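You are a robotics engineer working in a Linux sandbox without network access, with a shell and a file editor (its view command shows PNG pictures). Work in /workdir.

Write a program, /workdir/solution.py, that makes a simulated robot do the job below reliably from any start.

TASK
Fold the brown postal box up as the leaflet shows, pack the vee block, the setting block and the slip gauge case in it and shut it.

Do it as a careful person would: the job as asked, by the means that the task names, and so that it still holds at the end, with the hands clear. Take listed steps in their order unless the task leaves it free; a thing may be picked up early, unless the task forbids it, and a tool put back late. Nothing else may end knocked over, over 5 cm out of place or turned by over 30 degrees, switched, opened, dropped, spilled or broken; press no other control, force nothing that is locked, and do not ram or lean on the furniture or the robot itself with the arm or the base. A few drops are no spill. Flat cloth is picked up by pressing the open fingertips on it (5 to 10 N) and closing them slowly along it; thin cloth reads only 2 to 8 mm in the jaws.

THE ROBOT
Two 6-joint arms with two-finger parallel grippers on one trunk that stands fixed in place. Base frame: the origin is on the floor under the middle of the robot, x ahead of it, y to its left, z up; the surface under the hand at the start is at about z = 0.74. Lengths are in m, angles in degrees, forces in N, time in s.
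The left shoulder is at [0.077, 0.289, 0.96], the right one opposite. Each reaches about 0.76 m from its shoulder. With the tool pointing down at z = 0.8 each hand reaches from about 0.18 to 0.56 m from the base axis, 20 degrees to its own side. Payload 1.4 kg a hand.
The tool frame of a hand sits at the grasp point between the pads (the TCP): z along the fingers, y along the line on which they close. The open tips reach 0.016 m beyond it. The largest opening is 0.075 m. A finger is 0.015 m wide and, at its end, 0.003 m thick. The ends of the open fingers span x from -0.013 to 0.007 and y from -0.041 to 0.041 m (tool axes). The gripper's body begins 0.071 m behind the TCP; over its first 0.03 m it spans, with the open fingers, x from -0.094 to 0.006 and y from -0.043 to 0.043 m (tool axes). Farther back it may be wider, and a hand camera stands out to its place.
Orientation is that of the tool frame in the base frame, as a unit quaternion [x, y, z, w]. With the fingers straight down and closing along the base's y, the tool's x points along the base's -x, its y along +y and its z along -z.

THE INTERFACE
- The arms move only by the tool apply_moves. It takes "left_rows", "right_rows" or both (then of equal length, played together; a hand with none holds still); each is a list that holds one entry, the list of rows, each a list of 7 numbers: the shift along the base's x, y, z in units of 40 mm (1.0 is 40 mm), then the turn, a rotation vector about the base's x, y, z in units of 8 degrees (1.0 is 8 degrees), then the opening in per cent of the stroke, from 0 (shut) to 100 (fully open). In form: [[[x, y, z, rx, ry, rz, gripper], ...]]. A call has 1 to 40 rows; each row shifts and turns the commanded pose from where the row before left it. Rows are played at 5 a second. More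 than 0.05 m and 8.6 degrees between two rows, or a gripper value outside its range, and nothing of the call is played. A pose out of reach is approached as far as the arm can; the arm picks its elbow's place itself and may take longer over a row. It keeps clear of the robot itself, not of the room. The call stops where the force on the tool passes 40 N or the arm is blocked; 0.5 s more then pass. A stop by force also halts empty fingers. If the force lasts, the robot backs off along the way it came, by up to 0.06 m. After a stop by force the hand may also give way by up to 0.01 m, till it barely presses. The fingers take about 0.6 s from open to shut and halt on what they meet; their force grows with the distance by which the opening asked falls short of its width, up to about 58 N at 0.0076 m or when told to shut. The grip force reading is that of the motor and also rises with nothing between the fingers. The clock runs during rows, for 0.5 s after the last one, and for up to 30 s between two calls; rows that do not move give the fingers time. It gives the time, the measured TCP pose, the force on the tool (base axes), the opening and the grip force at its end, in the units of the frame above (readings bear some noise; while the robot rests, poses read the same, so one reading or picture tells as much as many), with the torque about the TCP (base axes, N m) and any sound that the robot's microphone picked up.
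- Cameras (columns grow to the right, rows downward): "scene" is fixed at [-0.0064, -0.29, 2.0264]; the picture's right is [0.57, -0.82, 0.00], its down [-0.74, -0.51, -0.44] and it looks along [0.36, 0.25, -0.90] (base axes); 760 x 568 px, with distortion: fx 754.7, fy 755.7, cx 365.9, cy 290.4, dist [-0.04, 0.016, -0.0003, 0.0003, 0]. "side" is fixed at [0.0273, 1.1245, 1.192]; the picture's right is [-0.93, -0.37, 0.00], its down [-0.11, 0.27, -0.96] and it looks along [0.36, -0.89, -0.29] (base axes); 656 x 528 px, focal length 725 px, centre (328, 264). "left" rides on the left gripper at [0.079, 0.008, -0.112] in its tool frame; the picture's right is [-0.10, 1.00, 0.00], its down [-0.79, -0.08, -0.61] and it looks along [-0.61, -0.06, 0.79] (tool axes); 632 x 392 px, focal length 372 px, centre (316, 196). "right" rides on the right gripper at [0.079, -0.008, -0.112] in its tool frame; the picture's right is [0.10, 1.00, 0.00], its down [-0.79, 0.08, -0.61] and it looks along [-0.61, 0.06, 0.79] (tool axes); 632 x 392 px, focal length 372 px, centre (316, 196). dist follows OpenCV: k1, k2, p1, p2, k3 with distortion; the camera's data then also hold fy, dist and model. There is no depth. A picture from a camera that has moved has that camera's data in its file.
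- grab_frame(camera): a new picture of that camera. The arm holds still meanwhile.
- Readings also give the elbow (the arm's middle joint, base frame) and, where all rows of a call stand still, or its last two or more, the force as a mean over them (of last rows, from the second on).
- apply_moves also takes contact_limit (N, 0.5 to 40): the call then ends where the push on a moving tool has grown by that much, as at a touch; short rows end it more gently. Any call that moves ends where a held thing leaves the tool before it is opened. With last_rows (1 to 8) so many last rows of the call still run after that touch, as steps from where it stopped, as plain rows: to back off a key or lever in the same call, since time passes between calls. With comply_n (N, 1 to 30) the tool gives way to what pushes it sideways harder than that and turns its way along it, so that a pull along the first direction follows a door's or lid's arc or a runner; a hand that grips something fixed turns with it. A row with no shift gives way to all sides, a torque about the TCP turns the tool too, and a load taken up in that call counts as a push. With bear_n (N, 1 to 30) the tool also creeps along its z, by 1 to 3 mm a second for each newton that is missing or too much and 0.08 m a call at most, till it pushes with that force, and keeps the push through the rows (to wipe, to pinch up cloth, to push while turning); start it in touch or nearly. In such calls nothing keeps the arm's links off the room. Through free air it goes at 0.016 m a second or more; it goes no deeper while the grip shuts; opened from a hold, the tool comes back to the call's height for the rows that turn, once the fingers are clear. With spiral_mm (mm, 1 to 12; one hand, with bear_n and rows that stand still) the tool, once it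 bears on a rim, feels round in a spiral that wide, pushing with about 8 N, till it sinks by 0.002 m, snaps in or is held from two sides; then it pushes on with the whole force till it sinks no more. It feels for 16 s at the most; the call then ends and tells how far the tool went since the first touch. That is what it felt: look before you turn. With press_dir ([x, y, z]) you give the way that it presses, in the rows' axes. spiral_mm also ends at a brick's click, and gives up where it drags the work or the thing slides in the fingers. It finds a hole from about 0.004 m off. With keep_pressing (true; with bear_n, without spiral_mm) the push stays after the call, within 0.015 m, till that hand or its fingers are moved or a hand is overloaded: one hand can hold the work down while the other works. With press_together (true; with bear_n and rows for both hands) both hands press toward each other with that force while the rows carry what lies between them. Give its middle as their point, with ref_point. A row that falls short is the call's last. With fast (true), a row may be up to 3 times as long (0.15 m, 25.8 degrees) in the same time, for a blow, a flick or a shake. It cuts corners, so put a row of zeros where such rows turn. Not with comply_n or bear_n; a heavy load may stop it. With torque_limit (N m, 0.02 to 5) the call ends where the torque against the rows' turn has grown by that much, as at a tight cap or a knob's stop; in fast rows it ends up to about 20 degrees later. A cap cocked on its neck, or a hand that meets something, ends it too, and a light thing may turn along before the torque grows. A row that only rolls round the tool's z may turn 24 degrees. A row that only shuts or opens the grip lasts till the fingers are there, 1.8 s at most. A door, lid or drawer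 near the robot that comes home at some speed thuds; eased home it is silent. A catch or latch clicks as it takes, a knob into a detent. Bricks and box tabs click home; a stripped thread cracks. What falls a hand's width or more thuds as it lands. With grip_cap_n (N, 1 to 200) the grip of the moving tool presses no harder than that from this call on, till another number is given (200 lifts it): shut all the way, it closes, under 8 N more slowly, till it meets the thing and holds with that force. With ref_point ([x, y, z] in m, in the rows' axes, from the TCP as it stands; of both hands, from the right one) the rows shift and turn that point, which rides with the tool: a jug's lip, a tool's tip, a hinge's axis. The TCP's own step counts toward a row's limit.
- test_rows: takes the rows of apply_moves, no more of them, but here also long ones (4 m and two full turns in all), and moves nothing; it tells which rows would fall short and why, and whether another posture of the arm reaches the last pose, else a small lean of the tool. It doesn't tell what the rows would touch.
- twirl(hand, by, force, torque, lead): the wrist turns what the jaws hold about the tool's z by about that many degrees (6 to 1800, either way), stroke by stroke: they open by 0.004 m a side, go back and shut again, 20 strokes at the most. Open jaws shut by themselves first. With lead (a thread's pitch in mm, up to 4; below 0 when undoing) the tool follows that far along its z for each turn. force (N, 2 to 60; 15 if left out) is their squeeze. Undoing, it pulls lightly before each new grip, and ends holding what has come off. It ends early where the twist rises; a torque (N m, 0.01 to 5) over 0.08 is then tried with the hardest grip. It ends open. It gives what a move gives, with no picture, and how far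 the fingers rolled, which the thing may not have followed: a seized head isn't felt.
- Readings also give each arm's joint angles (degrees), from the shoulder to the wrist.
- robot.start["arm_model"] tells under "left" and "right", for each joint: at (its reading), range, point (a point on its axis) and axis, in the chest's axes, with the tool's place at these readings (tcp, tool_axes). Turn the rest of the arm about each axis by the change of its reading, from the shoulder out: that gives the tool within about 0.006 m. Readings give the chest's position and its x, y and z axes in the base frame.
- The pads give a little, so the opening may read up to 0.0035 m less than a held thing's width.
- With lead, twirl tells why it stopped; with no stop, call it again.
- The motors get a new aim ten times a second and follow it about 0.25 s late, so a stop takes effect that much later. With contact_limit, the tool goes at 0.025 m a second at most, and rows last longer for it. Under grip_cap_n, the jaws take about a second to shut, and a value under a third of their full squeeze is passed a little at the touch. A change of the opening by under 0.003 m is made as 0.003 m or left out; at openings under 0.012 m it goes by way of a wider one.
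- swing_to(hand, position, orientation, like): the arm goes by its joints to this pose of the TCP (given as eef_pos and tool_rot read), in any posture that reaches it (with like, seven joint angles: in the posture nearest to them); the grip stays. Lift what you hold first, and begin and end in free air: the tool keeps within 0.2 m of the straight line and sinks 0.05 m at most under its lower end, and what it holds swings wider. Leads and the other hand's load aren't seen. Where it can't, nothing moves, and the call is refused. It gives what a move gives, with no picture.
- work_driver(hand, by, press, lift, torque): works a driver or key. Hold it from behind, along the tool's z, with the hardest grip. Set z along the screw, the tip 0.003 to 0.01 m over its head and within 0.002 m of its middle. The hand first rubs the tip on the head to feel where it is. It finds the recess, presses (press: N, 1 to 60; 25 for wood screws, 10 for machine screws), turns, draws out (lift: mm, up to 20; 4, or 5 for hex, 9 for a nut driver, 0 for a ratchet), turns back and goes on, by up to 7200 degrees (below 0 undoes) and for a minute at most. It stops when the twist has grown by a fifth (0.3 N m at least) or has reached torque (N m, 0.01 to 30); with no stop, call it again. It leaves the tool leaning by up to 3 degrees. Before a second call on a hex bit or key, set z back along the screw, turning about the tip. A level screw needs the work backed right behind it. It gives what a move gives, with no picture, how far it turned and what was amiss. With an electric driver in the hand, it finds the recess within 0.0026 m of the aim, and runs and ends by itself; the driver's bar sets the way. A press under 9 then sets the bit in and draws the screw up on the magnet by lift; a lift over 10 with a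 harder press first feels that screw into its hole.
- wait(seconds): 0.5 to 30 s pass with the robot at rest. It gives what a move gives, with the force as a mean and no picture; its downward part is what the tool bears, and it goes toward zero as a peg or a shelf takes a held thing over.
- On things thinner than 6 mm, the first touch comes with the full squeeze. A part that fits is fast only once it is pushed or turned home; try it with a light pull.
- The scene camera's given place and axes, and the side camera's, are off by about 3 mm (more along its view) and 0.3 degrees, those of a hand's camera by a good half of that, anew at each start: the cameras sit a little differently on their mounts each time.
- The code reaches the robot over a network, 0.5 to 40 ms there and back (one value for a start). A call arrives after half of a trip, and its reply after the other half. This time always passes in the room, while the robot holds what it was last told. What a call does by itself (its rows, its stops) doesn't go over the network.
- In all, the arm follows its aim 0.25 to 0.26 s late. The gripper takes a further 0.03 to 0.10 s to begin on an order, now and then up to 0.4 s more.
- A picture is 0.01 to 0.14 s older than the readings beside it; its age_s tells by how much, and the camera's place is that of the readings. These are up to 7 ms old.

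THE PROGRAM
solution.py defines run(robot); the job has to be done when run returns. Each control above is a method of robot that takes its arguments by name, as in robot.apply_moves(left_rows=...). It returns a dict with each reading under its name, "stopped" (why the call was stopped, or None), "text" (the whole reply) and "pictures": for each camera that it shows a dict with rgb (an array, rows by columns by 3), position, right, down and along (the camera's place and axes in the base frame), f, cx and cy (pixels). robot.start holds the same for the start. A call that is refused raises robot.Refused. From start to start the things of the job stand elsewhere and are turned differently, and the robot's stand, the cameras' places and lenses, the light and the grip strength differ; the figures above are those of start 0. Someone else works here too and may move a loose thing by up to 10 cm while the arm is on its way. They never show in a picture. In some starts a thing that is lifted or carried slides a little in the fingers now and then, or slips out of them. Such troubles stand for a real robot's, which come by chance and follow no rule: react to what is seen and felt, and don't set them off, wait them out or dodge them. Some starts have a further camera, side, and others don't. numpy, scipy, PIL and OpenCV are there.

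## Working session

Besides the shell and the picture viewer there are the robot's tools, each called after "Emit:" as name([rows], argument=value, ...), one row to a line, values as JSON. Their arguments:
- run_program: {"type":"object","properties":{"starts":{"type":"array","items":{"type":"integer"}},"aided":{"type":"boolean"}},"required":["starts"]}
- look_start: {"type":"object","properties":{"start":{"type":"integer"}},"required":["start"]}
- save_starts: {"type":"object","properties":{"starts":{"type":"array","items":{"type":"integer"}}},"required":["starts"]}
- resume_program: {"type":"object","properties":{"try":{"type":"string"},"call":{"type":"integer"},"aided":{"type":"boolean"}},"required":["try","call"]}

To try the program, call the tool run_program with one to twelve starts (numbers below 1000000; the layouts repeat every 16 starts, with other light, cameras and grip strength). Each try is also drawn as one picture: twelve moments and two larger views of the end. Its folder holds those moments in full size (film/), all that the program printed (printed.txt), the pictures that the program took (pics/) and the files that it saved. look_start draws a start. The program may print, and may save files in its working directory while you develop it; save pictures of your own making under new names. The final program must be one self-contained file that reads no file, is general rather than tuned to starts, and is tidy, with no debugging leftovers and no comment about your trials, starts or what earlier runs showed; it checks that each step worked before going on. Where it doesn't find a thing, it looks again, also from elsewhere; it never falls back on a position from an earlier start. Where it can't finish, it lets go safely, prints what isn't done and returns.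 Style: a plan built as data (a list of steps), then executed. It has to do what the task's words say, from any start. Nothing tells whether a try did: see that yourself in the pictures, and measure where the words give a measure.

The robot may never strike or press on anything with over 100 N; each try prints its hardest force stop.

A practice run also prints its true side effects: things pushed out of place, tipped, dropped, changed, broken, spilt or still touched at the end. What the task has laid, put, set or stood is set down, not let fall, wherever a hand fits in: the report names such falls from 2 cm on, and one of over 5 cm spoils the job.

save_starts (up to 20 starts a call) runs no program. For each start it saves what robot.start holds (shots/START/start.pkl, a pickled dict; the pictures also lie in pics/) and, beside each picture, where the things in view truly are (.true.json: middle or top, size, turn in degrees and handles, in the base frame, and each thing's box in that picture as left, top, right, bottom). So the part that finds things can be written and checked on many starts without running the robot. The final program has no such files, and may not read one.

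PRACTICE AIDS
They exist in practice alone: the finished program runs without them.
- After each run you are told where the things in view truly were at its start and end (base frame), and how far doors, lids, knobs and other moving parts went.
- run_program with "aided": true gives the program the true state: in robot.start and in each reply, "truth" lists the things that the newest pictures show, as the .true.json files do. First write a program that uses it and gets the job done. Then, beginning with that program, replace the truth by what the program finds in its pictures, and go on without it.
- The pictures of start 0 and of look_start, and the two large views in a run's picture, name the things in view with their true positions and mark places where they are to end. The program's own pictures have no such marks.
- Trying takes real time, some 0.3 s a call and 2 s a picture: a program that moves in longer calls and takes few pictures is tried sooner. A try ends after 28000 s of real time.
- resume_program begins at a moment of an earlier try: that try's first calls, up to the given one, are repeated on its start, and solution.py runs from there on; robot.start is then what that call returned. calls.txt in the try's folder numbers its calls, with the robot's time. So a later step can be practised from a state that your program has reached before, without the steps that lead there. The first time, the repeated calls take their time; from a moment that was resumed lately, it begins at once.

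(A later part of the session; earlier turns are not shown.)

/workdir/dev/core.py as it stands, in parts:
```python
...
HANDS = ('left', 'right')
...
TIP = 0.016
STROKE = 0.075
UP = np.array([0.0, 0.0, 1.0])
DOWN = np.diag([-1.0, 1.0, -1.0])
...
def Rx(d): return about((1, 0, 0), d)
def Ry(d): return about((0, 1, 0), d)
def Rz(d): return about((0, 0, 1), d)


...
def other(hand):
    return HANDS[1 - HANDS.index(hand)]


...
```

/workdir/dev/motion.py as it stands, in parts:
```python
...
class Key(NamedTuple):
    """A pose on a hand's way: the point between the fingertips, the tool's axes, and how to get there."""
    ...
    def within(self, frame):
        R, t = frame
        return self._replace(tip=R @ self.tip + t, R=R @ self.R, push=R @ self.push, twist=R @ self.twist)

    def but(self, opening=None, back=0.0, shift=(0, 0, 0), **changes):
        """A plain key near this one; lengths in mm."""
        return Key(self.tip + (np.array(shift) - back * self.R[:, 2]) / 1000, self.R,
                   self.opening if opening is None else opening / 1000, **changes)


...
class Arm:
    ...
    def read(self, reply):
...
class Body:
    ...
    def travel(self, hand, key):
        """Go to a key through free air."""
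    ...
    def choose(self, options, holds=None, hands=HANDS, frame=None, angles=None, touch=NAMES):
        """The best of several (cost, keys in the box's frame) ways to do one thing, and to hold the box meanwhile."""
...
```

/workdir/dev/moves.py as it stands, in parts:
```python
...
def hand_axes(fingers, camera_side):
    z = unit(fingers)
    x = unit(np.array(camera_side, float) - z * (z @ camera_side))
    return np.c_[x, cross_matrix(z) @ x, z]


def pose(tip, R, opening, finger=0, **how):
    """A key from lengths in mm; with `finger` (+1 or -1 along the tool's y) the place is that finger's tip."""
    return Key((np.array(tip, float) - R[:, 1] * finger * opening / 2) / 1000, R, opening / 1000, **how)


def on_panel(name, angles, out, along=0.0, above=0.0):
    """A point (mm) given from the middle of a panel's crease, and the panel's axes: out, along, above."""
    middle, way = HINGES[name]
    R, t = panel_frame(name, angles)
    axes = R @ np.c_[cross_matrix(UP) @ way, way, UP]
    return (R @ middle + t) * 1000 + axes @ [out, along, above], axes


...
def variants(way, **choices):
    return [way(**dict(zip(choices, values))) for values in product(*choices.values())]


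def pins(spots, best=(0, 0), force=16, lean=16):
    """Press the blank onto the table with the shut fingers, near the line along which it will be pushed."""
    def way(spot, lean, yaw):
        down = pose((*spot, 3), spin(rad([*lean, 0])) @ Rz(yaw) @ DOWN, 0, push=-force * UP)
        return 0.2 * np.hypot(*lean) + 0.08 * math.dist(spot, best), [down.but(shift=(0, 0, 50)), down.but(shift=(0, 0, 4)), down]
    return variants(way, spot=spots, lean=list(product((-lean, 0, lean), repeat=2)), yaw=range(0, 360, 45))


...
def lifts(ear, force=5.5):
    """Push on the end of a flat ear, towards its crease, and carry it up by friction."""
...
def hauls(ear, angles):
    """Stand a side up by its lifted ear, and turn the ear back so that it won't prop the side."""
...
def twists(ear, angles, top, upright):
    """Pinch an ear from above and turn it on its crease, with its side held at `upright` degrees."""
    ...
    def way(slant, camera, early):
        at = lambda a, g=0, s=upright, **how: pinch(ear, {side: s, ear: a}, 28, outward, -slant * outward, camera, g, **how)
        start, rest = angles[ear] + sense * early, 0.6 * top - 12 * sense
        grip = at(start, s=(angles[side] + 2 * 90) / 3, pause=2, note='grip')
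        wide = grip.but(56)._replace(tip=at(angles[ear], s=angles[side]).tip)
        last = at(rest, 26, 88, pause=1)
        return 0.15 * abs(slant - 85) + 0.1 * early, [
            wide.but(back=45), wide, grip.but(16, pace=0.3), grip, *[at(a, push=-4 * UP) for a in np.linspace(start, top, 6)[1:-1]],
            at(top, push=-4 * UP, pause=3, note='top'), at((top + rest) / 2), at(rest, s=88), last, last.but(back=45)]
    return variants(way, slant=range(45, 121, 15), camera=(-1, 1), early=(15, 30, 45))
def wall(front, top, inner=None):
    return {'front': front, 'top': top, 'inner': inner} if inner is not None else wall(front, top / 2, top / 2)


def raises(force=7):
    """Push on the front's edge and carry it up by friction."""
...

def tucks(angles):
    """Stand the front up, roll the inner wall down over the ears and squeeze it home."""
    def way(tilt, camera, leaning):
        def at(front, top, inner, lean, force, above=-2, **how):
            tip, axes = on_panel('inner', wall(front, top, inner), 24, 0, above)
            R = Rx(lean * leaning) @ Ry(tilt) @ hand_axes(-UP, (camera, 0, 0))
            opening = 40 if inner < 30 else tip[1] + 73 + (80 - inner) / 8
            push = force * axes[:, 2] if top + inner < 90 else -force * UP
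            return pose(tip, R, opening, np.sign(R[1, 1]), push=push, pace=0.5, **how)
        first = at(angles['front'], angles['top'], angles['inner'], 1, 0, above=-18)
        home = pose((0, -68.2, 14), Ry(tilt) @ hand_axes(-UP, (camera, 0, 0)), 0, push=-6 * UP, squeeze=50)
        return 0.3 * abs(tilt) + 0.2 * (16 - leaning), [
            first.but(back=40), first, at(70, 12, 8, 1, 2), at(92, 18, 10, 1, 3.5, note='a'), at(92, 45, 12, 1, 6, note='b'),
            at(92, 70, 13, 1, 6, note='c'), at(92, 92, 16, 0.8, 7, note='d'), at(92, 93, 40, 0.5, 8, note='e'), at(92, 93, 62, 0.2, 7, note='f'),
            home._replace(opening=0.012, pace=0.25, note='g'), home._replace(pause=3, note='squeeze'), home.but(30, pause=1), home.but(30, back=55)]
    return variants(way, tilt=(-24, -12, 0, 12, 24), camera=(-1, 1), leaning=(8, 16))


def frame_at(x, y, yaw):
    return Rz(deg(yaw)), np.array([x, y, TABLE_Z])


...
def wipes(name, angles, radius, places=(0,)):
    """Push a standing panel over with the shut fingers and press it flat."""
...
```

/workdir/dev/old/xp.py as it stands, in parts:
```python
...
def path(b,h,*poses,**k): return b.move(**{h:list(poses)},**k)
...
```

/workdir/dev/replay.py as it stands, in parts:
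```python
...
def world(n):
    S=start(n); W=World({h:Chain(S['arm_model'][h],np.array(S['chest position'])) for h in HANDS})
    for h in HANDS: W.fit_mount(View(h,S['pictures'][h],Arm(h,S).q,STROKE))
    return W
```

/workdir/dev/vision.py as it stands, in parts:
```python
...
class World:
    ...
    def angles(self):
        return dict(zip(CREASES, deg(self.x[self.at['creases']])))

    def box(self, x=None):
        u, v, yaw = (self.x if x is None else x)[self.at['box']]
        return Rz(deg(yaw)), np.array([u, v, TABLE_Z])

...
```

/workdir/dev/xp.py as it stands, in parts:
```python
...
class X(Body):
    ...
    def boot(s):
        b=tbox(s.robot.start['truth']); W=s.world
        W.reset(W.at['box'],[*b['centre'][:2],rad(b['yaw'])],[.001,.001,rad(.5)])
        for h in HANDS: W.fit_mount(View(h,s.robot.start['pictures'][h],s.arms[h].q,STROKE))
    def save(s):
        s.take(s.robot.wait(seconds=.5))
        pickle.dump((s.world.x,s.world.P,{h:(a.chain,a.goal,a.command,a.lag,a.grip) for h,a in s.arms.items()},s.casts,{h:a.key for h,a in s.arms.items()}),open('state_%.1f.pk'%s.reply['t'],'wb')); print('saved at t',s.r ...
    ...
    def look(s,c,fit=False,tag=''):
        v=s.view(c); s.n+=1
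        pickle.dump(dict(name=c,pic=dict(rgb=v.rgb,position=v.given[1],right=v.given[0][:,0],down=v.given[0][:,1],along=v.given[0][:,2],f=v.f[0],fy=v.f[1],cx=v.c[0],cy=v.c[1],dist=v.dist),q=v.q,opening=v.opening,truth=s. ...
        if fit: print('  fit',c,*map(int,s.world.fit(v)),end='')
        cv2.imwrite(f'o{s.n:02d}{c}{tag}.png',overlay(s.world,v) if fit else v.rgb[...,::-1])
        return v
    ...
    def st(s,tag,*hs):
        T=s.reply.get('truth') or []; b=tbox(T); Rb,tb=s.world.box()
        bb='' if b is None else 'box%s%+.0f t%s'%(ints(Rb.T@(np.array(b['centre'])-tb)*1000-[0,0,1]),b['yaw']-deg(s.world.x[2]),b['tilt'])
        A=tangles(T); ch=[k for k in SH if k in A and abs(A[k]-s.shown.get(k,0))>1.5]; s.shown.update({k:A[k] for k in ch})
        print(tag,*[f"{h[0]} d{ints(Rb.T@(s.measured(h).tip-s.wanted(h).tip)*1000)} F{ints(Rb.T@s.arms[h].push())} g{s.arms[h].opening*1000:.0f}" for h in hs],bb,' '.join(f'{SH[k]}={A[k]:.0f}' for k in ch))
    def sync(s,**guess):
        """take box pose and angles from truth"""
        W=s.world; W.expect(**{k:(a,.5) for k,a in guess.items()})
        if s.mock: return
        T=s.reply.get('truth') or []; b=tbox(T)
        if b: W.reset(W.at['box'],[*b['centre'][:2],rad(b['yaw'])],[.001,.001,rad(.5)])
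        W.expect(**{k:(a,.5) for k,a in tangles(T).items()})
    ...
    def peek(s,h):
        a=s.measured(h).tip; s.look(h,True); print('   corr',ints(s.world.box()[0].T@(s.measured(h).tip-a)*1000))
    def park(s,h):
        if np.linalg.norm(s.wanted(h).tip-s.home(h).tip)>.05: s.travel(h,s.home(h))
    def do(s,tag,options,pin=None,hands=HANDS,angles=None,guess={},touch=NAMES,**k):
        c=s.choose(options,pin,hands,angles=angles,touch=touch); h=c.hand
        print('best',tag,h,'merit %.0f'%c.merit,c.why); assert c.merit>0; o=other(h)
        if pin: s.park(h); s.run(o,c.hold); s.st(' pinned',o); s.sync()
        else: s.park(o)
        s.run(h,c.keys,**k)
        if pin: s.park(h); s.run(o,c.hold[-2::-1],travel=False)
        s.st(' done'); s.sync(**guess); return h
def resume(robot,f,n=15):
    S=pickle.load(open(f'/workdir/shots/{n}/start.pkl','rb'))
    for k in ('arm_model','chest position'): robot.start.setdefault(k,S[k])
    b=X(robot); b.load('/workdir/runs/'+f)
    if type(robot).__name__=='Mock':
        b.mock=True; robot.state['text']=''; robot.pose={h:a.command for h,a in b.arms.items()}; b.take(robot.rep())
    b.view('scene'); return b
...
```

Emit:
resume_program(try="045_start15", call=144, aided=true)

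```text
start 15: the program ran to its end; ended at 380 s after 37 calls; force stops 0; side effects: none; picture: runs/046_start15/film.png
truly, at the start (base frame, m): brown postal box middle [0.428, 0.008, 0.741], turned -45.0 degrees; vee block middle [0.608, -0.138, 0.752], turned -61.0 degrees; brown postal box inside top [0.429, 0.009, 0.743], turned -45.0 degrees; setting block middle [0.703, -0.279, 0.75], turned 60.0 degrees; slip gauge case middle [0.664, -0.053, 0.751], turned 60.0 degrees; brown postal box left side middle [0.357, 0.08, 0.741], turned to 0.0 degrees (shut 90.0, open 0.0); brown postal box left front ear middle [0.292, 0.015, 0.741], turned to 0.0 degrees (shut 90.0, open 0.0); brown postal box inner wall middle [0.332, -0.087, 0.741], turned to -0.0 degrees (shut 90.0, open 0.0); brown postal box right front ear middle [0.434, -0.128, 0.741], turned to 0.0 degrees (shut 90.0, open 0.0); brown postal box left back ear middle [0.422, 0.143, 0.741], turned to 0.0 degrees (shut 90.0, open 0.0); brown postal box wall top middle [0.348, -0.071, 0.741], turned to -0.0 degrees (shut 90.0, open 0.0); brown postal box front wall middle [0.364, -0.056, 0.741], turned to -0.0 degrees (shut 90.0, open 0.0); brown postal box back wall middle [0.493, 0.072, 0.741], turned to -0.0 degrees (shut 90.0, open 0.0); brown postal box right side middle [0.499, -0.063, 0.741], turned to 0.0 degrees (shut 90.0, open 0.0); brown postal box left lid wing middle [0.491, 0.199, 0.741], turned to 0.0 degrees (shut 90.0, open 0.0); brown postal box lid middle [0.554, 0.132, 0.741], turned to -0.0 degrees (shut 90.0, open 0.0)
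truly, at the end (base frame, m): brown postal box middle [0.395, 0.064, 0.742], turned -3.0 degrees; vee block middle [0.608, -0.138, 0.752], turned -61.0 degrees; brown postal box inside top [0.396, 0.066, 0.743], turned -3.0 degrees; setting block middle [0.703, -0.279, 0.75], turned 60.0 degrees; slip gauge case middle [0.664, -0.053, 0.751], turned 60.0 degrees; brown postal box left back ear middle [0.336, 0.143, 0.762], turned to 69.8 degrees (shut 90.0, open 0.0); brown postal box left side middle [0.313, 0.068, 0.761], turned to 86.0 degrees (shut 90.0, open 0.0); brown postal box back wall middle [0.4, 0.155, 0.742], turned to 0.0 degrees (shut 90.0, open 0.0); brown postal box right back ear middle [0.462, 0.138, 0.762], turned to 67.8 degrees (shut 90.0, open 0.0); brown postal box right side middle [0.478, 0.061, 0.761], turned to 86.0 degrees (shut 90.0, open 0.0); brown postal box left front ear middle [0.333, -0.004, 0.762], turned to 83.9 degrees (shut 90.0, open 0.0); brown postal box inner wall middle [0.391, -0.026, 0.797], turned to 8.2 degrees (shut 90.0, open 0.0); brown postal box front wall middle [0.392, -0.019, 0.757], turned to 52.9 degrees (shut 90.0, open 0.0); brown postal box wall top middle [0.391, -0.03, 0.775], turned to 40.7 degrees (shut 90.0, open 0.0); brown postal box right front ear middle [0.452, -0.009, 0.762], turned to 83.8 degrees (shut 90.0, open 0.0); brown postal box lid middle [0.403, 0.24, 0.742], turned to -0.0 degrees (shut 90.0, open 0.0)
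truly, parts that move: brown postal box left side turns from 90 (shut) to 0 (open) degrees: 0 at the start, 0 to 161.2 on the way, 86 at the end; brown postal box left front ear turns from 90 (shut) to 0 (open) degrees: 0 at the start, -78.9 to 132.6 on the way, 83.9 at the end; brown postal box inner wall turns from 90 (shut) to 0 (open) degrees: -0 at the start, -0 to 23.6 on the way, 8.2 at the end; brown postal box right front ear turns from 90 (shut) to 0 (open) degrees: 0 at the start, -30.3 to 135 on the way, 83.8 at the end; brown postal box left back ear turns from 90 (shut) to 0 (open) degrees: 0 at the start, -78.9 to 134 on the way, 69.8 at the end; brown postal box wall top turns from 90 (shut) to 0 (open) degrees: -0 at the start, -0 to 67.9 on the way, 40.7 at the end; brown postal box front wall turns from 90 (shut) to 0 (open) degrees: -0 at the start, -0.1 to 94.7 on the way, 52.9 at the end; brown postal box back wall turns from 90 (shut) to 0 (open) degrees: -0 at the start, -0.5 to 0.2 on the way, 0 at the end
start box(0,0,1)+0 t0 s-=89 s+=88 fe+=70 be-=70 be+=68
best raise right merit 106 box 26 pin 17
  fit left 33 111   corr (-1,-0,0)
 pinned l d(-17,6,-7) F(-0,-1,-22) g0 box(-1,0,0)+0 t0 fe-=69
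  fit right 41 80   corr (-1,0,0)
 feel r d(-1,4,0) F(0,6,-3) g61 box(1,0,0)-1 t0 
 18 r d(-1,2,4) F(0,6,0) g60 box(1,0,0)-1 t0 s-=86 s+=86 fr=20 tp=12 in=10
 55 r d(-1,9,3) F(0,3,-0) g60 box(1,0,0)-1 t0 s-=78 s+=78 fe-=82 fe+=82 fr=64 tp=10
 92 r d(-0,6,5) F(0,4,-1) g60 box(1,0,0)-1 t0 fe-=105 fe+=106 fr=93 tp=13
 done box(1,0,1)-1 t0 fe-=75 fe+=76 fr=47 tp=1 in=2
saved at t 349.2
best tuck right merit 110 joints 18 pin 18
  fit left 65 109   corr (1,1,-0)
 pinned l d(-7,4,-2) F(-1,0,-20) g0 box(0,0,0)+0 t0 
  fit right 28 116   corr (-0,0,0)
 a r d(-6,-3,-3) F(1,3,-1) g40 box(0,-1,0)-0 t0 fe-=106 fe+=108 fr=94 tp=12 in=9
 b r d(-6,0,-6) F(0,2,-3) g40 box(0,-1,0)-0 t0 fe-=111 fe+=116 tp=47 in=12
 c r d(-6,-5,1) F(0,2,-7) g40 box(0,-1,0)-0 t0 fe-=113 fe+=114 tp=57
 d r d(-6,-4,11) F(1,2,-12) g40 box(0,-1,0)-0 t0 in=17
 e r d(-6,1,18) F(1,1,-15) g33 box(0,-1,0)-0 t0 s-=80 fe-=115 fe+=115 tp=59 in=21
 f r d(-6,8,23) F(1,0,-14) g23 box(0,-1,0)-0 t0 s+=81 in=24
 g r d(-6,12,27) F(1,0,-15) g13 box(0,-1,0)-0 t0 s-=82 tp=64 in=19
 squeeze r d(-5,14,26) F(1,0,-14) g0 box(0,-1,0)-0 t0 s+=83 fe-=113 fe+=114 tp=68 in=17
 done box(0,-1,1)-0 t0 s-=86 s+=86 fe-=84 fe+=84 fr=53 tp=41 in=8
saved at t 379.9
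```

```bash
cd /workdir && python3 - <<'EOF'
s=open('dev/moves.py').read()
a=s.index('def tucks'); b=s.index('def frame_at')
s=s[:a]+'''def tucks(angles):
    """Stand the front up, roll the inner wall down over the ears, drawing it outwards meanwhile, and squeeze it home."""
    def way(tilt, camera, leaning):
        def at(front, top, inner, lean, inward, down, above=-2, **how):
            tip = on_panel('inner', wall(front, top, inner), 27, 0, above)[0]
            R = Rx(lean * leaning) @ Ry(tilt) @ hand_axes(-UP, (camera, 0, 0))
            opening = 50 if inner < 30 else tip[1] + 73 + (80 - inner) / 4
            return pose(tip, R, opening, np.sign(R[1, 1]), push=np.array([0, inward, -down]), pace=0.5, **how)
        first = at(angles['front'], angles['top'], angles['inner'], 1, 0, 0, above=-18)
        home = pose((0, -68.2, 14), Ry(tilt) @ hand_axes(-UP, (camera, 0, 0)), 0, push=-6 * UP, squeeze=50)
        return 0.3 * abs(tilt) + 0.2 * (16 - leaning), [
            first.but(back=40), first, at(70, 12, 8, 1, 2, 0), at(90, 18, 10, 1, 2.5, 1), at(90, 45, 12, 1, 1.5, 4, note='b'),
            at(88, 65, 14, 1, 0, 7, note='c'), at(85, 80, 18, 0.8, -2.5, 9, note='d'), at(85, 90, 30, 0.5, -4, 9, note='e'),
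            at(87, 92, 50, 0.2, -4, 7, note='f'), at(90, 90, 70, 0, -2, 6, note='g'),
            home._replace(opening=0.010, pace=0.25, note='h'), home._replace(pause=3, note='squeeze'), home.but(30, pause=1), home.but(30, back=55)]
    return variants(way, tilt=(-24, -12, 0, 12, 24), camera=(-1, 1), leaning=(8, 16))


'''+s[b:]
open('dev/moves.py','w').write(s)
EOF
cat > solution.py <<'EOF'
import sys; sys.path.insert(0,'/workdir/dev')
from xp import *
def run(robot):
    b=resume(robot,'046_start15/state_349.2.pk'); A=b.world.angles; b.st('start')
    P=pins(list(product((-20,0,20),(15,30,45))),best=(0,15),force=14,lean=22)
    b.do('tuck',tucks(A()),P,angles=wall(90,180),looks=('e',)); b.look('scene'); b.save()
EOF
python3 dev/mock.py 15;  grep wait runs/046_start15/calls.txt | tail -2
```

```text
best tuck right merit 110 joints 18 pin 18
mock ok 26.900000000000006 16
161 349.2 s wait
181 379.9 s wait
```

Emit:
resume_program(try="046_start15", call=161, aided=true)

```text
start 15: the program ran to its end; ended at 380 s after 21 calls; force stops 0; side effects: none; picture: runs/047_start15/film.png
truly, at the start (base frame, m): brown postal box middle [0.428, 0.008, 0.741], turned -45.0 degrees; vee block middle [0.608, -0.138, 0.752], turned -61.0 degrees; brown postal box inside top [0.429, 0.009, 0.743], turned -45.0 degrees; setting block middle [0.703, -0.279, 0.75], turned 60.0 degrees; slip gauge case middle [0.664, -0.053, 0.751], turned 60.0 degrees; brown postal box left side middle [0.357, 0.08, 0.741], turned to 0.0 degrees (shut 90.0, open 0.0); brown postal box left front ear middle [0.292, 0.015, 0.741], turned to 0.0 degrees (shut 90.0, open 0.0); brown postal box inner wall middle [0.332, -0.087, 0.741], turned to -0.0 degrees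 (shut 90.0, open 0.0); brown postal box right front ear middle [0.434, -0.128, 0.741], turned to 0.0 degrees (shut 90.0, open 0.0); brown postal box left back ear middle [0.422, 0.143, 0.741], turned to 0.0 degrees (shut 90.0, open 0.0); brown postal box wall top middle [0.348, -0.071, 0.741], turned to -0.0 degrees (shut 90.0, open 0.0); brown postal box front wall middle [0.364, -0.056, 0.741], turned to -0.0 degrees (shut 90.0, open 0.0); brown postal box back wall middle [0.493, 0.072, 0.741], turned to -0.0 degrees (shut 90.0, open 0.0); brown postal box right side middle [0.499, -0.063, 0.741], turned to 0.0 degrees (shut 90.0, open 0.0); brown postal box left lid wing middle [0.491, 0.199, 0.741], turned to 0.0 degrees (shut 90.0, open 0.0); brown postal box lid middle [0.554, 0.132, 0.741], turned to -0.0 degrees (shut 90.0, open 0.0)
truly, at the end (base frame, m): brown postal box middle [0.395, 0.064, 0.742], turned -3.0 degrees; vee block middle [0.608, -0.138, 0.752], turned -61.0 degrees; brown postal box inside top [0.396, 0.066, 0.743], turned -3.0 degrees; setting block middle [0.703, -0.279, 0.75], turned 60.0 degrees; slip gauge case middle [0.664, -0.053, 0.751], turned 60.0 degrees; brown postal box left back ear middle [0.335, 0.143, 0.763], turned to 69.8 degrees (shut 90.0, open 0.0); brown postal box left side middle [0.311, 0.068, 0.76], turned to 82.2 degrees (shut 90.0, open 0.0); brown postal box back wall middle [0.4, 0.155, 0.742], turned to 0.0 degrees (shut 90.0, open 0.0); brown postal box right back ear middle [0.463, 0.138, 0.763], turned to 67.8 degrees (shut 90.0, open 0.0); brown postal box right side middle [0.479, 0.061, 0.76], turned to 82.2 degrees (shut 90.0, open 0.0); brown postal box inner wall middle [0.392, -0.02, 0.792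], turned to 57.4 degrees (shut 90.0, open 0.0); brown postal box left front ear middle [0.331, -0.005, 0.763], turned to 80.7 degrees (shut 90.0, open 0.0); brown postal box front wall middle [0.392, -0.019, 0.757], turned to 51.8 degrees (shut 90.0, open 0.0); brown postal box wall top middle [0.391, -0.032, 0.775], turned to 21.7 degrees (shut 90.0, open 0.0); brown postal box right front ear middle [0.453, -0.01, 0.763], turned to 80.7 degrees (shut 90.0, open 0.0); brown postal box lid middle [0.403, 0.24, 0.742], turned to -0.0 degrees (shut 90.0, open 0.0)
truly, parts that move: brown postal box left side turns from 90 (shut) to 0 (open) degrees: 0 at the start, 0 to 88.6 on the way, 82.2 at the end; brown postal box left front ear turns from 90 (shut) to 0 (open) degrees: 0 at the start, 0 to 108.5 on the way, 80.7 at the end; brown postal box inner wall turns from 90 (shut) to 0 (open) degrees: -0 at the start, -0 to 113.3 on the way, 57.4 at the end; brown postal box right front ear turns from 90 (shut) to 0 (open) degrees: 0 at the start, 0 to 109.7 on the way, 80.7 at the end; brown postal box left back ear turns from 90 (shut) to 0 (open) degrees: 0 at the start, 0 to 69.8 on the way, 69.8 at the end; brown postal box wall top turns from 90 (shut) to 0 (open) degrees: -0 at the start, -0 to 47.2 on the way, 21.7 at the end; brown postal box front wall turns from 90 (shut) to 0 (open) degrees: -0 at the start, -0 to 94.2 on the way, 51.8 at the end; brown postal box back wall turns from 90 (shut) to 0 (open) degrees: -0 at the start, -0 to -0 on the way, 0 at the end
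start box(0,0,1)+0 t0 s-=77 s+=78 fe-=75 fe+=76 be-=70 be+=68 fr=47
best tuck right merit 110 joints 18 pin 18
  fit left 63 110   corr (1,1,-0)
 pinned l d(-6,4,-2) F(-0,0,-14) g0 box(0,0,0)+0 t0 
  fit right 37 99   corr (-1,0,-0)
 b r d(-6,-4,-0) F(1,2,-5) g50 box(-0,-1,0)-1 t0 fe-=108 fe+=110 fr=94 tp=32 in=12
 c r d(-6,-4,-0) F(0,1,-8) g50 box(-0,-1,0)-1 t0 fe-=105 fe+=107 tp=47 in=18
 d r d(-6,-4,-1) F(0,-2,-9) g50 box(-0,-1,0)-1 t0 fe-=102 fe+=103 tp=40 in=50
 e r d(-6,-3,8) F(0,-3,-13) g43 box(-0,-1,0)-1 t0 fe+=101 fr=93 tp=38 in=57
 f r d(-5,-1,14) F(0,-3,-12) g33 box(-0,-1,0)-1 t0 fe-=97 fe+=97 tp=31 in=78
 g r d(-6,1,16) F(1,-1,-12) g24 box(-0,-1,0)-1 t0 s-=80 fe-=90 fe+=90 fr=88 tp=33 in=92
 h r d(-6,4,18) F(0,0,-12) g18 box(-0,-1,0)-1 t0 s+=81 tp=26 in=107
 squeeze r d(-6,3,18) F(0,1,-12) g15 box(-0,-1,0)-1 t0 s-=82 fr=90 in=113
 done box(-0,-1,1)-1 t0 s+=82 fe-=81 fe+=81 fr=52 tp=22 in=57
saved at t 379.8
```

```bash
cd /workdir
cat >> dev/moves.py <<'EOF'


def gazes(target, distance, roll):
    """Point a hand's camera at a place (base frame), with the hand rolled about that far."""
    def way(pitch, yaw, extra):
        R = Rz(yaw) @ Ry(-pitch) @ Rz(roll + extra) @ DOWN
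        tip = target - R @ (np.array([-0.35, 0, 0.93]) * distance + [0.079, 0, -0.112 - TIP])
        return 0.1 * (abs(pitch - 10) + abs(extra)), [Key(tip, R, STROKE)]
    return variants(way, pitch=range(-10, 61, 10), yaw=range(-45, 46, 15), extra=(-20, 0, 20))
EOF
cat >> dev/xp.py <<'EOF'
BASE=(np.eye(3),np.zeros(3))
def calibrate(b):
    b.look('scene',True)
    for h in HANDS:
        b.park(other(h))
        for roll in (-50,50,0):
            Rb,tb=b.world.box(); inv=(Rb.T,-Rb.T@tb)
            c=b.choose([(w,[k[0].within(inv)]) for w,k in gazes(tb,.3,roll)],hands=(h,))
            b.travel(h,c.keys[0].within((Rb,tb))); b.peek(h)
def liftpins(n):
    su,sv=np.sign(HINGES[n][0][:2]); return pins(list(product(su*np.array((30,60,100)),-sv*np.array((20,55,95)))),(su*97,-sv*50),force=20,lean=20)
def haulpins(n):
    su,sv=np.sign(HINGES[n][0][:2]); return pins(list(product(-su*np.array((0,40)),sv*np.array((-50,0,50)))),(-su*40,sv*60),force=22,lean=24)
EOF
cat > solution.py <<'EOF'
import sys; sys.path.insert(0,'/workdir/dev')
from xp import *
def run(robot):
    b=X(robot); b.mock=type(robot).__name__=='Mock'; b.boot(); A=b.world.angles
    for h in HANDS: b.park(h)
    calibrate(b); b.sync()
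    E=[n for n in NAMES if 'ear' in n]
    n=max(E,key=lambda n:min(b.choose(lifts(n),liftpins(n)).merit,b.choose(hauls(n,A()),haulpins(n)).merit)); s=PANELS[n][0]; su=1 if '+' in n else -1
    b.do(n,lifts(n),liftpins(n),guess={n:60})
    b.do('haul',hauls(n,A()),haulpins(n),guess={n:0,s:55})
    b.do('wipe',wipes(s,A(),30),pins([(-su*u,0) for u in (10,25,40,55)],best=(-su*40,0)))
EOF
for s in 4 7 9 14 3 11; do python3 dev/mock.py $s | tr '\n' ';' | cut -c1-330; echo; done
```

```text
best front ear+ right merit 109 joints 18 pin 20;best haul right merit 106 table 16 pin 19;best wipe right merit 111 box 24 pin 15;mock ok 96.5 35;

best front ear+ right merit 106 joints 13 pin 23;best haul right merit 106 table 16 pin 19;best wipe right merit 108 box 31 pin 16;mock ok 96.70000000000002 35;

best front ear+ right merit 110 joints 42 pin 16;best haul right merit 110 table 16 pin 22;best wipe right merit 108 joints 25 pin 15;mock ok 92.90000000000002 35;

best front ear+ right merit 109 joints 29 pin 21;best haul right merit 109 box 22 pin 23;best wipe right merit 108 joints 28 pin 21;mock ok 94.70000000000002 35;

best front ear+ right merit 101 chest 39 pin 24;best haul right merit 106 table 16 pin 14;best wipe right merit 115 joints 19 pin 19;mock ok 95.50000000000003 35;

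best front ear+ right merit 98 chest 17 pin 15;best haul right merit 97 joints 11 pin 10;best wipe right merit 115 joints 32 pin 19;mock ok 94.70000000000002 35;
```

Emit:
run_program(starts=[4,7,14], aided=true)

```text
start 4: the program ran to its end; ended at 115 s after 50 calls; force stops 0; side effects: none; picture: runs/048_start4/film.png
truly, at the start (base frame, m): brown postal box middle [0.377, 0.148, 0.741], turned -55.0 degrees; vee block middle [0.652, -0.135, 0.752], turned -51.0 degrees; brown postal box inside top [0.378, 0.149, 0.743], turned -55.0 degrees; setting block middle [0.594, -0.062, 0.75], turned -152.0 degrees; slip gauge case middle [0.717, -0.023, 0.751], turned 67.0 degrees; brown postal box left front ear middle [0.244, 0.177, 0.741], turned to 0.0 degrees (shut 90.0, open 0.0); brown postal box left side middle [0.319, 0.23, 0.741], turned to 0.0 degrees (shut 90.0, open 0.0); brown postal box front wall middle [0.303, 0.096, 0.741], turned to -0.0 degrees (shut 90.0, open 0.0); brown postal box wall top middle [0.284, 0.083, 0.741], turned to 0.0 degrees (shut 90.0, open 0.0); brown postal box inner wall middle [0.266, 0.07, 0.741], turned to 0.0 degrees (shut 90.0, open 0.0); brown postal box left back ear middle [0.393, 0.282, 0.741], turned to 0.0 degrees (shut 90.0, open 0.0); brown postal box back wall middle [0.451, 0.2, 0.741], turned to -0.0 degrees (shut 90.0, open 0.0); brown postal box right front ear middle [0.36, 0.013, 0.741], turned to 0.0 degrees (shut 90.0, open 0.0); brown postal box right side middle [0.435, 0.066, 0.741], turned to 0.0 degrees (shut 90.0, open 0.0); brown postal box right back ear middle [0.508, 0.118, 0.741], turned to 0.0 degrees (shut 90.0, open 0.0); brown postal box left lid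 wing middle [0.471, 0.326, 0.741], turned to 0.0 degrees (shut 90.0, open 0.0)
truly, at the end (base frame, m): brown postal box middle [0.378, 0.154, 0.742], turned -51.0 degrees; vee block middle [0.652, -0.135, 0.752], turned -51.0 degrees; brown postal box inside top [0.379, 0.155, 0.743], turned -51.0 degrees; setting block middle [0.594, -0.062, 0.75], turned -152.0 degrees; slip gauge case middle [0.717, -0.023, 0.751], turned 67.0 degrees; brown postal box left side middle [0.314, 0.233, 0.742], turned to 0.0 degrees (shut 90.0, open 0.0); brown postal box back wall middle [0.448, 0.211, 0.742], turned to 0.0 degrees (shut 90.0, open 0.0); brown postal box front wall middle [0.307, 0.097, 0.742], turned to 0.0 degrees (shut 90.0, open 0.0); brown postal box left back ear middle [0.384, 0.289, 0.742], turned to 0.1 degrees (shut 90.0, open 0.0); brown postal box left front ear middle [0.243, 0.175, 0.742], turned to 0.0 degrees (shut 90.0, open 0.0); brown postal box right side middle [0.435, 0.083, 0.757], turned to 56.2 degrees (shut 90.0, open 0.0); brown postal box wall top middle [0.289, 0.083, 0.742], turned to -0.0 degrees (shut 90.0, open 0.0); brown postal box inner wall middle [0.272, 0.069, 0.742], turned to -0.0 degrees (shut 90.0, open 0.0); brown postal box right back ear middle [0.505, 0.139, 0.757], turned to 0.1 degrees (shut 90.0, open 0.0); brown postal box right front ear middle [0.365, 0.023, 0.756], turned to -6.3 degrees (shut 90.0, open 0.0); brown postal box lid middle [0.515, 0.265, 0.742], turned to -0.0 degrees (shut 90.0, open 0.0)
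truly, parts that move: brown postal box left front ear turns from 90 (shut) to 0 (open) degrees: 0 at the start, 0 to 0 on the way, 0 at the end; brown postal box left side turns from 90 (shut) to 0 (open) degrees: 0 at the start, 0 to 0 on the way, 0 at the end; brown postal box front wall turns from 90 (shut) to 0 (open) degrees: -0 at the start, -0 to 0.1 on the way, 0 at the end; brown postal box wall top turns from 90 (shut) to 0 (open) degrees: 0 at the start, 0 to 0 on the way, -0 at the end; brown postal box inner wall turns from 90 (shut) to 0 (open) degrees: 0 at the start, 0 to 0 on the way, -0 at the end; brown postal box left back ear turns from 90 (shut) to 0 (open) degrees: 0 at the start, 0 to 0.1 on the way, 0.1 at the end; brown postal box back wall turns from 90 (shut) to 0 (open) degrees: -0 at the start, -0 to -0 on the way, 0 at the end; brown postal box right front ear turns from 90 (shut) to 0 (open) degrees: 0 at the start, -44.5 to 128.3 on the way, -6.3 at the end
  fit scene 314 329  fit left 193 285   corr (-10,6,-1)
  fit left 171 242   corr (-0,-1,-1)
  fit left 172 235   corr (1,0,-0)
  fit right 191 273   corr (5,-2,-5)
  fit right 188 272   corr (2,0,-0)
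  fit right 176 243   corr (1,-0,-1)
best front ear+ right merit 109 joints 20 pin 16
  fit left 90 127   corr (1,-0,1)
 pinned l d(-3,-7,-7) F(1,1,-18) g0 box(0,-0,1)+0 t0 
  fit right 82 112   corr (0,2,1)
 feel r d(3,1,0) F(-1,6,-4) g60 box(-0,0,1)+0 t0 
 top r d(2,8,2) F(0,-0,1) g60 box(-0,0,1)+0 t0 fe+=128
 done box(-0,0,1)+0 t0 fe+=66
best haul right merit 106 table 16 pin 19
  fit left 75 160   corr (-0,1,0)
 pinned l d(-9,-1,-6) F(1,1,-20) g0 box(-0,0,0)-0 t0 
  fit right 70 113   corr (1,2,-0)
 grip r d(-0,-2,-2) F(0,0,0) g2 box(0,0,0)+0 t0 fe+=76
 60 r d(11,8,1) F(-6,-1,-1) g5 box(-3,3,0)+2 t0 s+=31 fe+=65
 swung r d(-2,6,2) F(-3,-0,1) g3 box(-5,4,0)+4 t0 s+=102 fe+=-44
 done box(-4,5,1)+4 t0 s+=53 fe+=-6
best wipe right merit 108 joints 13 pin 13
  fit left 76 165   corr (1,1,-0)
 pinned l d(-9,-5,-4) F(1,1,-14) g0 box(0,0,0)+0 t0 
  fit right 82 203   corr (-1,0,0)
 top r d(28,-7,-12) F(-5,1,-20) g0 box(-1,-1,0)-0 t0 s+=88
 done box(-0,0,1)-0 t0 s+=56

start 7: the program ran to its end; ended at 113 s after 50 calls; force stops 0; side effects: none; picture: runs/048_start7/film.png
truly, at the start (base frame, m): brown postal box middle [0.376, 0.185, 0.741], turned -56.0 degrees; vee block middle [0.565, -0.147, 0.752], turned -65.0 degrees; brown postal box inside top [0.377, 0.186, 0.743], turned -56.0 degrees; setting block middle [0.505, -0.09, 0.75], turned 25.0 degrees; slip gauge case middle [0.554, 0.016, 0.751], turned 26.0 degrees; brown postal box left side middle [0.319, 0.268, 0.741], turned to 0.0 degrees (shut 90.0, open 0.0); brown postal box left back ear middle [0.394, 0.318, 0.741], turned to 0.0 degrees (shut 90.0, open 0.0); brown postal box back wall middle [0.451, 0.236, 0.741], turned to -0.0 degrees (shut 90.0, open 0.0); brown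 postal box left front ear middle [0.244, 0.216, 0.741], turned to 0.0 degrees (shut 90.0, open 0.0); brown postal box front wall middle [0.301, 0.134, 0.741], turned to -0.0 degrees (shut 90.0, open 0.0); brown postal box wall top middle [0.282, 0.121, 0.741], turned to 0.0 degrees (shut 90.0, open 0.0); brown postal box left lid wing middle [0.472, 0.361, 0.741], turned to 0.0 degrees (shut 90.0, open 0.0); brown postal box lid middle [0.522, 0.284, 0.741], turned to 0.0 degrees (shut 90.0, open 0.0); brown postal box right side middle [0.432, 0.102, 0.741], turned to 0.0 degrees (shut 90.0, open 0.0); brown postal box inner wall middle [0.264, 0.109, 0.741], turned to 0.0 degrees (shut 90.0, open 0.0); brown postal box right back ear middle [0.507, 0.152, 0.741], turned to 0.0 degrees (shut 90.0, open 0.0)
truly, at the end (base frame, m): brown postal box middle [0.377, 0.191, 0.742], turned -52.0 degrees; vee block middle [0.565, -0.147, 0.752], turned -65.0 degrees; brown postal box inside top [0.379, 0.193, 0.743], turned -52.0 degrees; setting block middle [0.505, -0.09, 0.75], turned 25.0 degrees; slip gauge case middle [0.554, 0.016, 0.751], turned 26.0 degrees; brown postal box left side middle [0.316, 0.271, 0.742], turned to 0.0 degrees (shut 90.0, open 0.0); brown postal box back wall middle [0.449, 0.247, 0.742], turned to -0.0 degrees (shut 90.0, open 0.0); brown postal box left back ear middle [0.387, 0.326, 0.742], turned to 0.0 degrees (shut 90.0, open 0.0); brown postal box front wall middle [0.305, 0.136, 0.742], turned to 0.0 degrees (shut 90.0, open 0.0); brown postal box left front ear middle [0.243, 0.215, 0.742], turned to 0.0 degrees (shut 90.0, open 0.0); brown postal box wall top middle [0.288, 0.122, 0.742], turned to -0.0 degrees (shut 90.0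, open 0.0); brown postal box right side middle [0.434, 0.118, 0.757], turned to 55.2 degrees (shut 90.0, open 0.0); brown postal box inner wall middle [0.27, 0.109, 0.742], turned to -0.0 degrees (shut 90.0, open 0.0); brown postal box right back ear middle [0.505, 0.173, 0.757], turned to 0.0 degrees (shut 90.0, open 0.0); brown postal box right front ear middle [0.363, 0.061, 0.755], turned to -6.6 degrees (shut 90.0, open 0.0); brown postal box lid middle [0.517, 0.299, 0.742], turned to -0.0 degrees (shut 90.0, open 0.0)
truly, parts that move: brown postal box left side turns from 90 (shut) to 0 (open) degrees: 0 at the start, 0 to 0 on the way, 0 at the end; brown postal box left back ear turns from 90 (shut) to 0 (open) degrees: 0 at the start, 0 to 0 on the way, 0 at the end; brown postal box back wall turns from 90 (shut) to 0 (open) degrees: -0 at the start, -0 to -0 on the way, -0 at the end; brown postal box left front ear turns from 90 (shut) to 0 (open) degrees: 0 at the start, 0 to 0 on the way, 0 at the end; brown postal box front wall turns from 90 (shut) to 0 (open) degrees: -0 at the start, -0 to -0 on the way, 0 at the end; brown postal box wall top turns from 90 (shut) to 0 (open) degrees: 0 at the start, 0 to 0 on the way, -0 at the end; brown postal box left lid wing turns from 90 (shut) to 0 (open) degrees: 0 at the start, 0 to 0 on the way, 0 at the end; brown postal box lid turns from 90 (shut) to 0 (open) degrees: 0 at the start, 0 to 0.1 on the way, -0 at the end
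  fit scene 316 327  fit left 188 268   corr (-3,0,-1)
  fit left 166 241   corr (0,-0,-0)
  fit left 166 235   corr (0,0,-0)
  fit right 184 266   corr (-6,1,-4)
  fit right 172 235   corr (1,1,-0)
  fit right 168 243   corr (0,0,0)
best front ear+ right merit 109 joints 17 pin 16
  fit left 85 126   corr (0,0,0)
 pinned l d(-0,-6,-4) F(-0,1,-19) g0 box(0,0,1)+0 t0 
  fit right 70 105   corr (2,1,1)
 feel r d(2,2,-2) F(-0,5,-2) g60 box(0,-0,1)+0 t0 
 top r d(1,15,6) F(0,-0,0) g60 box(0,-0,1)+0 t0 fe+=133
 done box(0,-0,1)+0 t0 fe+=68
best haul right merit 106 table 16 pin 19
  fit left 70 151   corr (-0,0,-0)
 pinned l d(-7,-1,-5) F(0,1,-20) g0 box(-0,0,0)-0 t0 
  fit right 70 117   corr (0,1,2)
 grip r d(-1,-1,-2) F(1,-0,1) g2 box(1,-0,0)+0 t0 fe+=76
 60 r d(8,13,2) F(-5,-2,0) g4 box(-6,4,0)+4 t0 s+=31 fe+=65
 swung r d(-4,11,3) F(-3,-1,2) g2 box(-9,6,1)+7 t0 s+=102 fe+=-42
 done box(-4,4,1)+4 t0 s+=53 fe+=-7
best wipe right merit 108 joints 30 pin 21
  fit left 138 241   corr (1,-1,1)
 pinned l d(-9,-4,-3) F(1,0,-16) g0 box(0,-0,0)+0 t0 
  fit right 60 171   corr (-1,0,0)
 top r d(26,-12,-11) F(-5,-0,-21) g0 box(-0,-0,0)+0 t0 s+=100
 done box(-0,-0,1)+0 t0 s+=55

start 14: the program ran to its end; ended at 111 s after 50 calls; force stops 0; side effects: none; picture: runs/048_start14/film.png
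truly, at the start (base frame, m): brown postal box middle [0.39, 0.076, 0.741], turned -26.0 degrees; vee block middle [0.65, -0.035, 0.752], turned -4.0 degrees; brown postal box inside top [0.391, 0.077, 0.743], turned -26.0 degrees; setting block middle [0.526, -0.017, 0.75], turned -84.0 degrees; slip gauge case middle [0.524, -0.2, 0.751], turned -46.0 degrees; brown postal box left side middle [0.299, 0.12, 0.741], turned to 0.0 degrees (shut 90.0, open 0.0); brown postal box left front ear middle [0.259, 0.038, 0.741], turned to 0.0 degrees (shut 90.0, open 0.0); brown postal box left back ear middle [0.339, 0.201, 0.741], turned to 0.0 degrees (shut 90.0, open 0.0); brown postal box front wall middle [0.35, -0.006, 0.741], turned to -0.0 degrees (shut 90.0, open 0.0); brown postal box back wall middle [0.43, 0.157, 0.741], turned to -0.0 degrees (shut 90.0, open 0.0); brown postal box wall top middle [0.34, -0.026, 0.741], turned to 0.0 degrees (shut 90.0, open 0.0); brown postal box inner wall middle [0.331, -0.046, 0.741], turned to 0.0 degrees (shut 90.0, open 0.0); brown postal box right side middle [0.48, 0.032, 0.741], turned to 0.0 degrees (shut 90.0, open 0.0); brown postal box left lid wing middle [0.387, 0.277, 0.741], turned to 0.0 degrees (shut 90.0, open 0.0); brown postal box right front ear middle [0.44, -0.051, 0.741], turned to 0.0 degrees (shut 90.0, open 0.0); brown postal box lid middle [0.467, 0.234, 0.741], turned to 0.0 degrees (shut 90.0, open 0.0)
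truly, at the end (base frame, m): brown postal box middle [0.39, 0.076, 0.742], turned -26.0 degrees; vee block middle [0.65, -0.035, 0.752], turned -4.0 degrees; brown postal box inside top [0.391, 0.078, 0.743], turned -26.0 degrees; setting block middle [0.526, -0.017, 0.75], turned -84.0 degrees; slip gauge case middle [0.524, -0.2, 0.751], turned -46.0 degrees; brown postal box left side middle [0.299, 0.12, 0.742], turned to 0.0 degrees (shut 90.0, open 0.0); brown postal box front wall middle [0.35, -0.006, 0.742], turned to 0.0 degrees (shut 90.0, open 0.0); brown postal box back wall middle [0.43, 0.158, 0.742], turned to 0.0 degrees (shut 90.0, open 0.0); brown postal box left back ear middle [0.339, 0.201, 0.742], turned to 0.0 degrees (shut 90.0, open 0.0); brown postal box left front ear middle [0.259, 0.038, 0.742], turned to 0.0 degrees (shut 90.0, open 0.0); brown postal box wall top middle [0.34, -0.026, 0.742], turned to 0.0 degrees (shut 90.0, open 0.0); brown postal box right side middle [0.472, 0.036, 0.758], turned to 57.6 degrees (shut 90.0, open 0.0); brown postal box inner wall middle [0.331, -0.045, 0.742], turned to -0.0 degrees (shut 90.0, open 0.0); brown postal box right back ear middle [0.512, 0.117, 0.757], turned to 0.1 degrees (shut 90.0, open 0.0); brown postal box right front ear middle [0.434, -0.047, 0.756], turned to -6.5 degrees (shut 90.0, open 0.0); brown postal box lid middle [0.467, 0.234, 0.742], turned to -0.0 degrees (shut 90.0, open 0.0)
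truly, parts that move: brown postal box left side turns from 90 (shut) to 0 (open) degrees: 0 at the start, 0 to 0 on the way, 0 at the end; brown postal box left front ear turns from 90 (shut) to 0 (open) degrees: 0 at the start, 0 to 0 on the way, 0 at the end; brown postal box left back ear turns from 90 (shut) to 0 (open) degrees: 0 at the start, 0 to 0 on the way, 0 at the end; brown postal box front wall turns from 90 (shut) to 0 (open) degrees: -0 at the start, -0 to -0 on the way, 0 at the end; brown postal box back wall turns from 90 (shut) to 0 (open) degrees: -0 at the start, -0 to -0 on the way, 0 at the end; brown postal box wall top turns from 90 (shut) to 0 (open) degrees: 0 at the start, 0 to 0 on the way, 0 at the end; brown postal box inner wall turns from 90 (shut) to 0 (open) degrees: 0 at the start, 0 to 0 on the way, -0 at the end; brown postal box right side turns from 90 (shut) to 0 (open) degrees: 0 at the start, -0.2 to 101 on the way, 57.6 at the end
  fit scene 314 332  fit left 143 185   corr (-1,8,1)
  fit left 182 262   corr (0,-1,-1)
  fit left 179 255   corr (1,1,-0)
  fit right 194 253   corr (-4,2,-2)
  fit right 184 265   corr (1,-1,-1)
  fit right 167 245   corr (-0,0,-0)
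best front ear+ right merit 109 joints 24 pin 24
  fit left 83 127   corr (1,0,0)
 pinned l d(-4,-4,-5) F(1,-0,-18) g0 box(0,0,1)+0 t0 
  fit right 84 112   corr (1,-1,2)
 feel r d(-2,3,-0) F(1,5,-3) g60 box(0,-0,1)+0 t0 
 top r d(-2,10,0) F(0,-0,1) g60 box(0,-0,1)+0 t0 fe+=133
 done box(0,-0,1)+0 t0 fe+=69
best haul right merit 109 box 21 pin 21
  fit left 116 240   corr (-1,1,-0)
 pinned l d(-10,0,-6) F(0,-0,-19) g0 box(-0,0,0)+0 t0 
  fit right 97 148   corr (0,-1,1)
 grip r d(-0,-1,-2) F(0,0,0) g2 box(0,-0,1)-0 t0 fe+=61
 60 r d(10,3,-1) F(-6,-2,2) g8 box(0,-0,0)-0 t0 s+=29 fe+=52
 swung r d(-0,-1,2) F(-3,1,0) g2 box(0,-0,0)-0 t0 s+=101 fe+=-48
 done box(0,-0,1)-0 t0 s+=52 fe+=-6
best wipe right merit 108 joints 21 pin 20
  fit left 138 240   corr (-0,1,-0)
 pinned l d(-14,2,-5) F(1,-1,-17) g0 box(-0,0,0)-0 t0 
  fit right 77 168   corr (-1,-0,-0)
 top r d(24,-11,-11) F(-5,-0,-19) g0 box(-0,0,0)-0 t0 s+=101
 done box(-0,0,1)-0 t0 s+=58
```

```bash
cd /workdir
python3 - <<'EOF'
s=open('dev/moves.py').read()
s=s.replace("{side: s, ear: a}, 28, outward, -slant","{side: s, ear: a}, 29, 5 * outward, -slant")
s=s.replace("last = at(rest, 26, 88, pause=1)","last = at(rest, 26, 89, pause=1)").replace("at(rest, s=88)","at(rest, s=90)").replace("0.6 * top - 12 * sense","0.6 * top - 7 * sense")
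open('dev/moves.py','w').write(s)
EOF
cat > solution.py <<'EOF'
import sys; sys.path.insert(0,'/workdir/dev')
from xp import *
def run(robot):
    b=resume(robot,'045_start15/state_314.2.pk'); A=b.world.angles; b.st('start')
    for n in ('front ear-','front ear+'): b.do('twist',twists(n,A(),160,89),guess={n:88})
    P=pins(list(product((-20,0,20),(15,30,45))),best=(0,15),force=20,lean=22)
    b.do('raise',raises(),P,guess=wall(49,5,0)); b.save()
    b.do('tuck',tucks(A()),P,angles=wall(90,180)); b.look('scene'); b.save()
EOF
python3 dev/mock.py 15
```

```text
best twist right merit 114 joints
best twist left merit 113 joints
best raise right merit 106 joints 27 pin 17
best tuck right merit 110 joints 18 pin 16
mock ok 88.9 38
```

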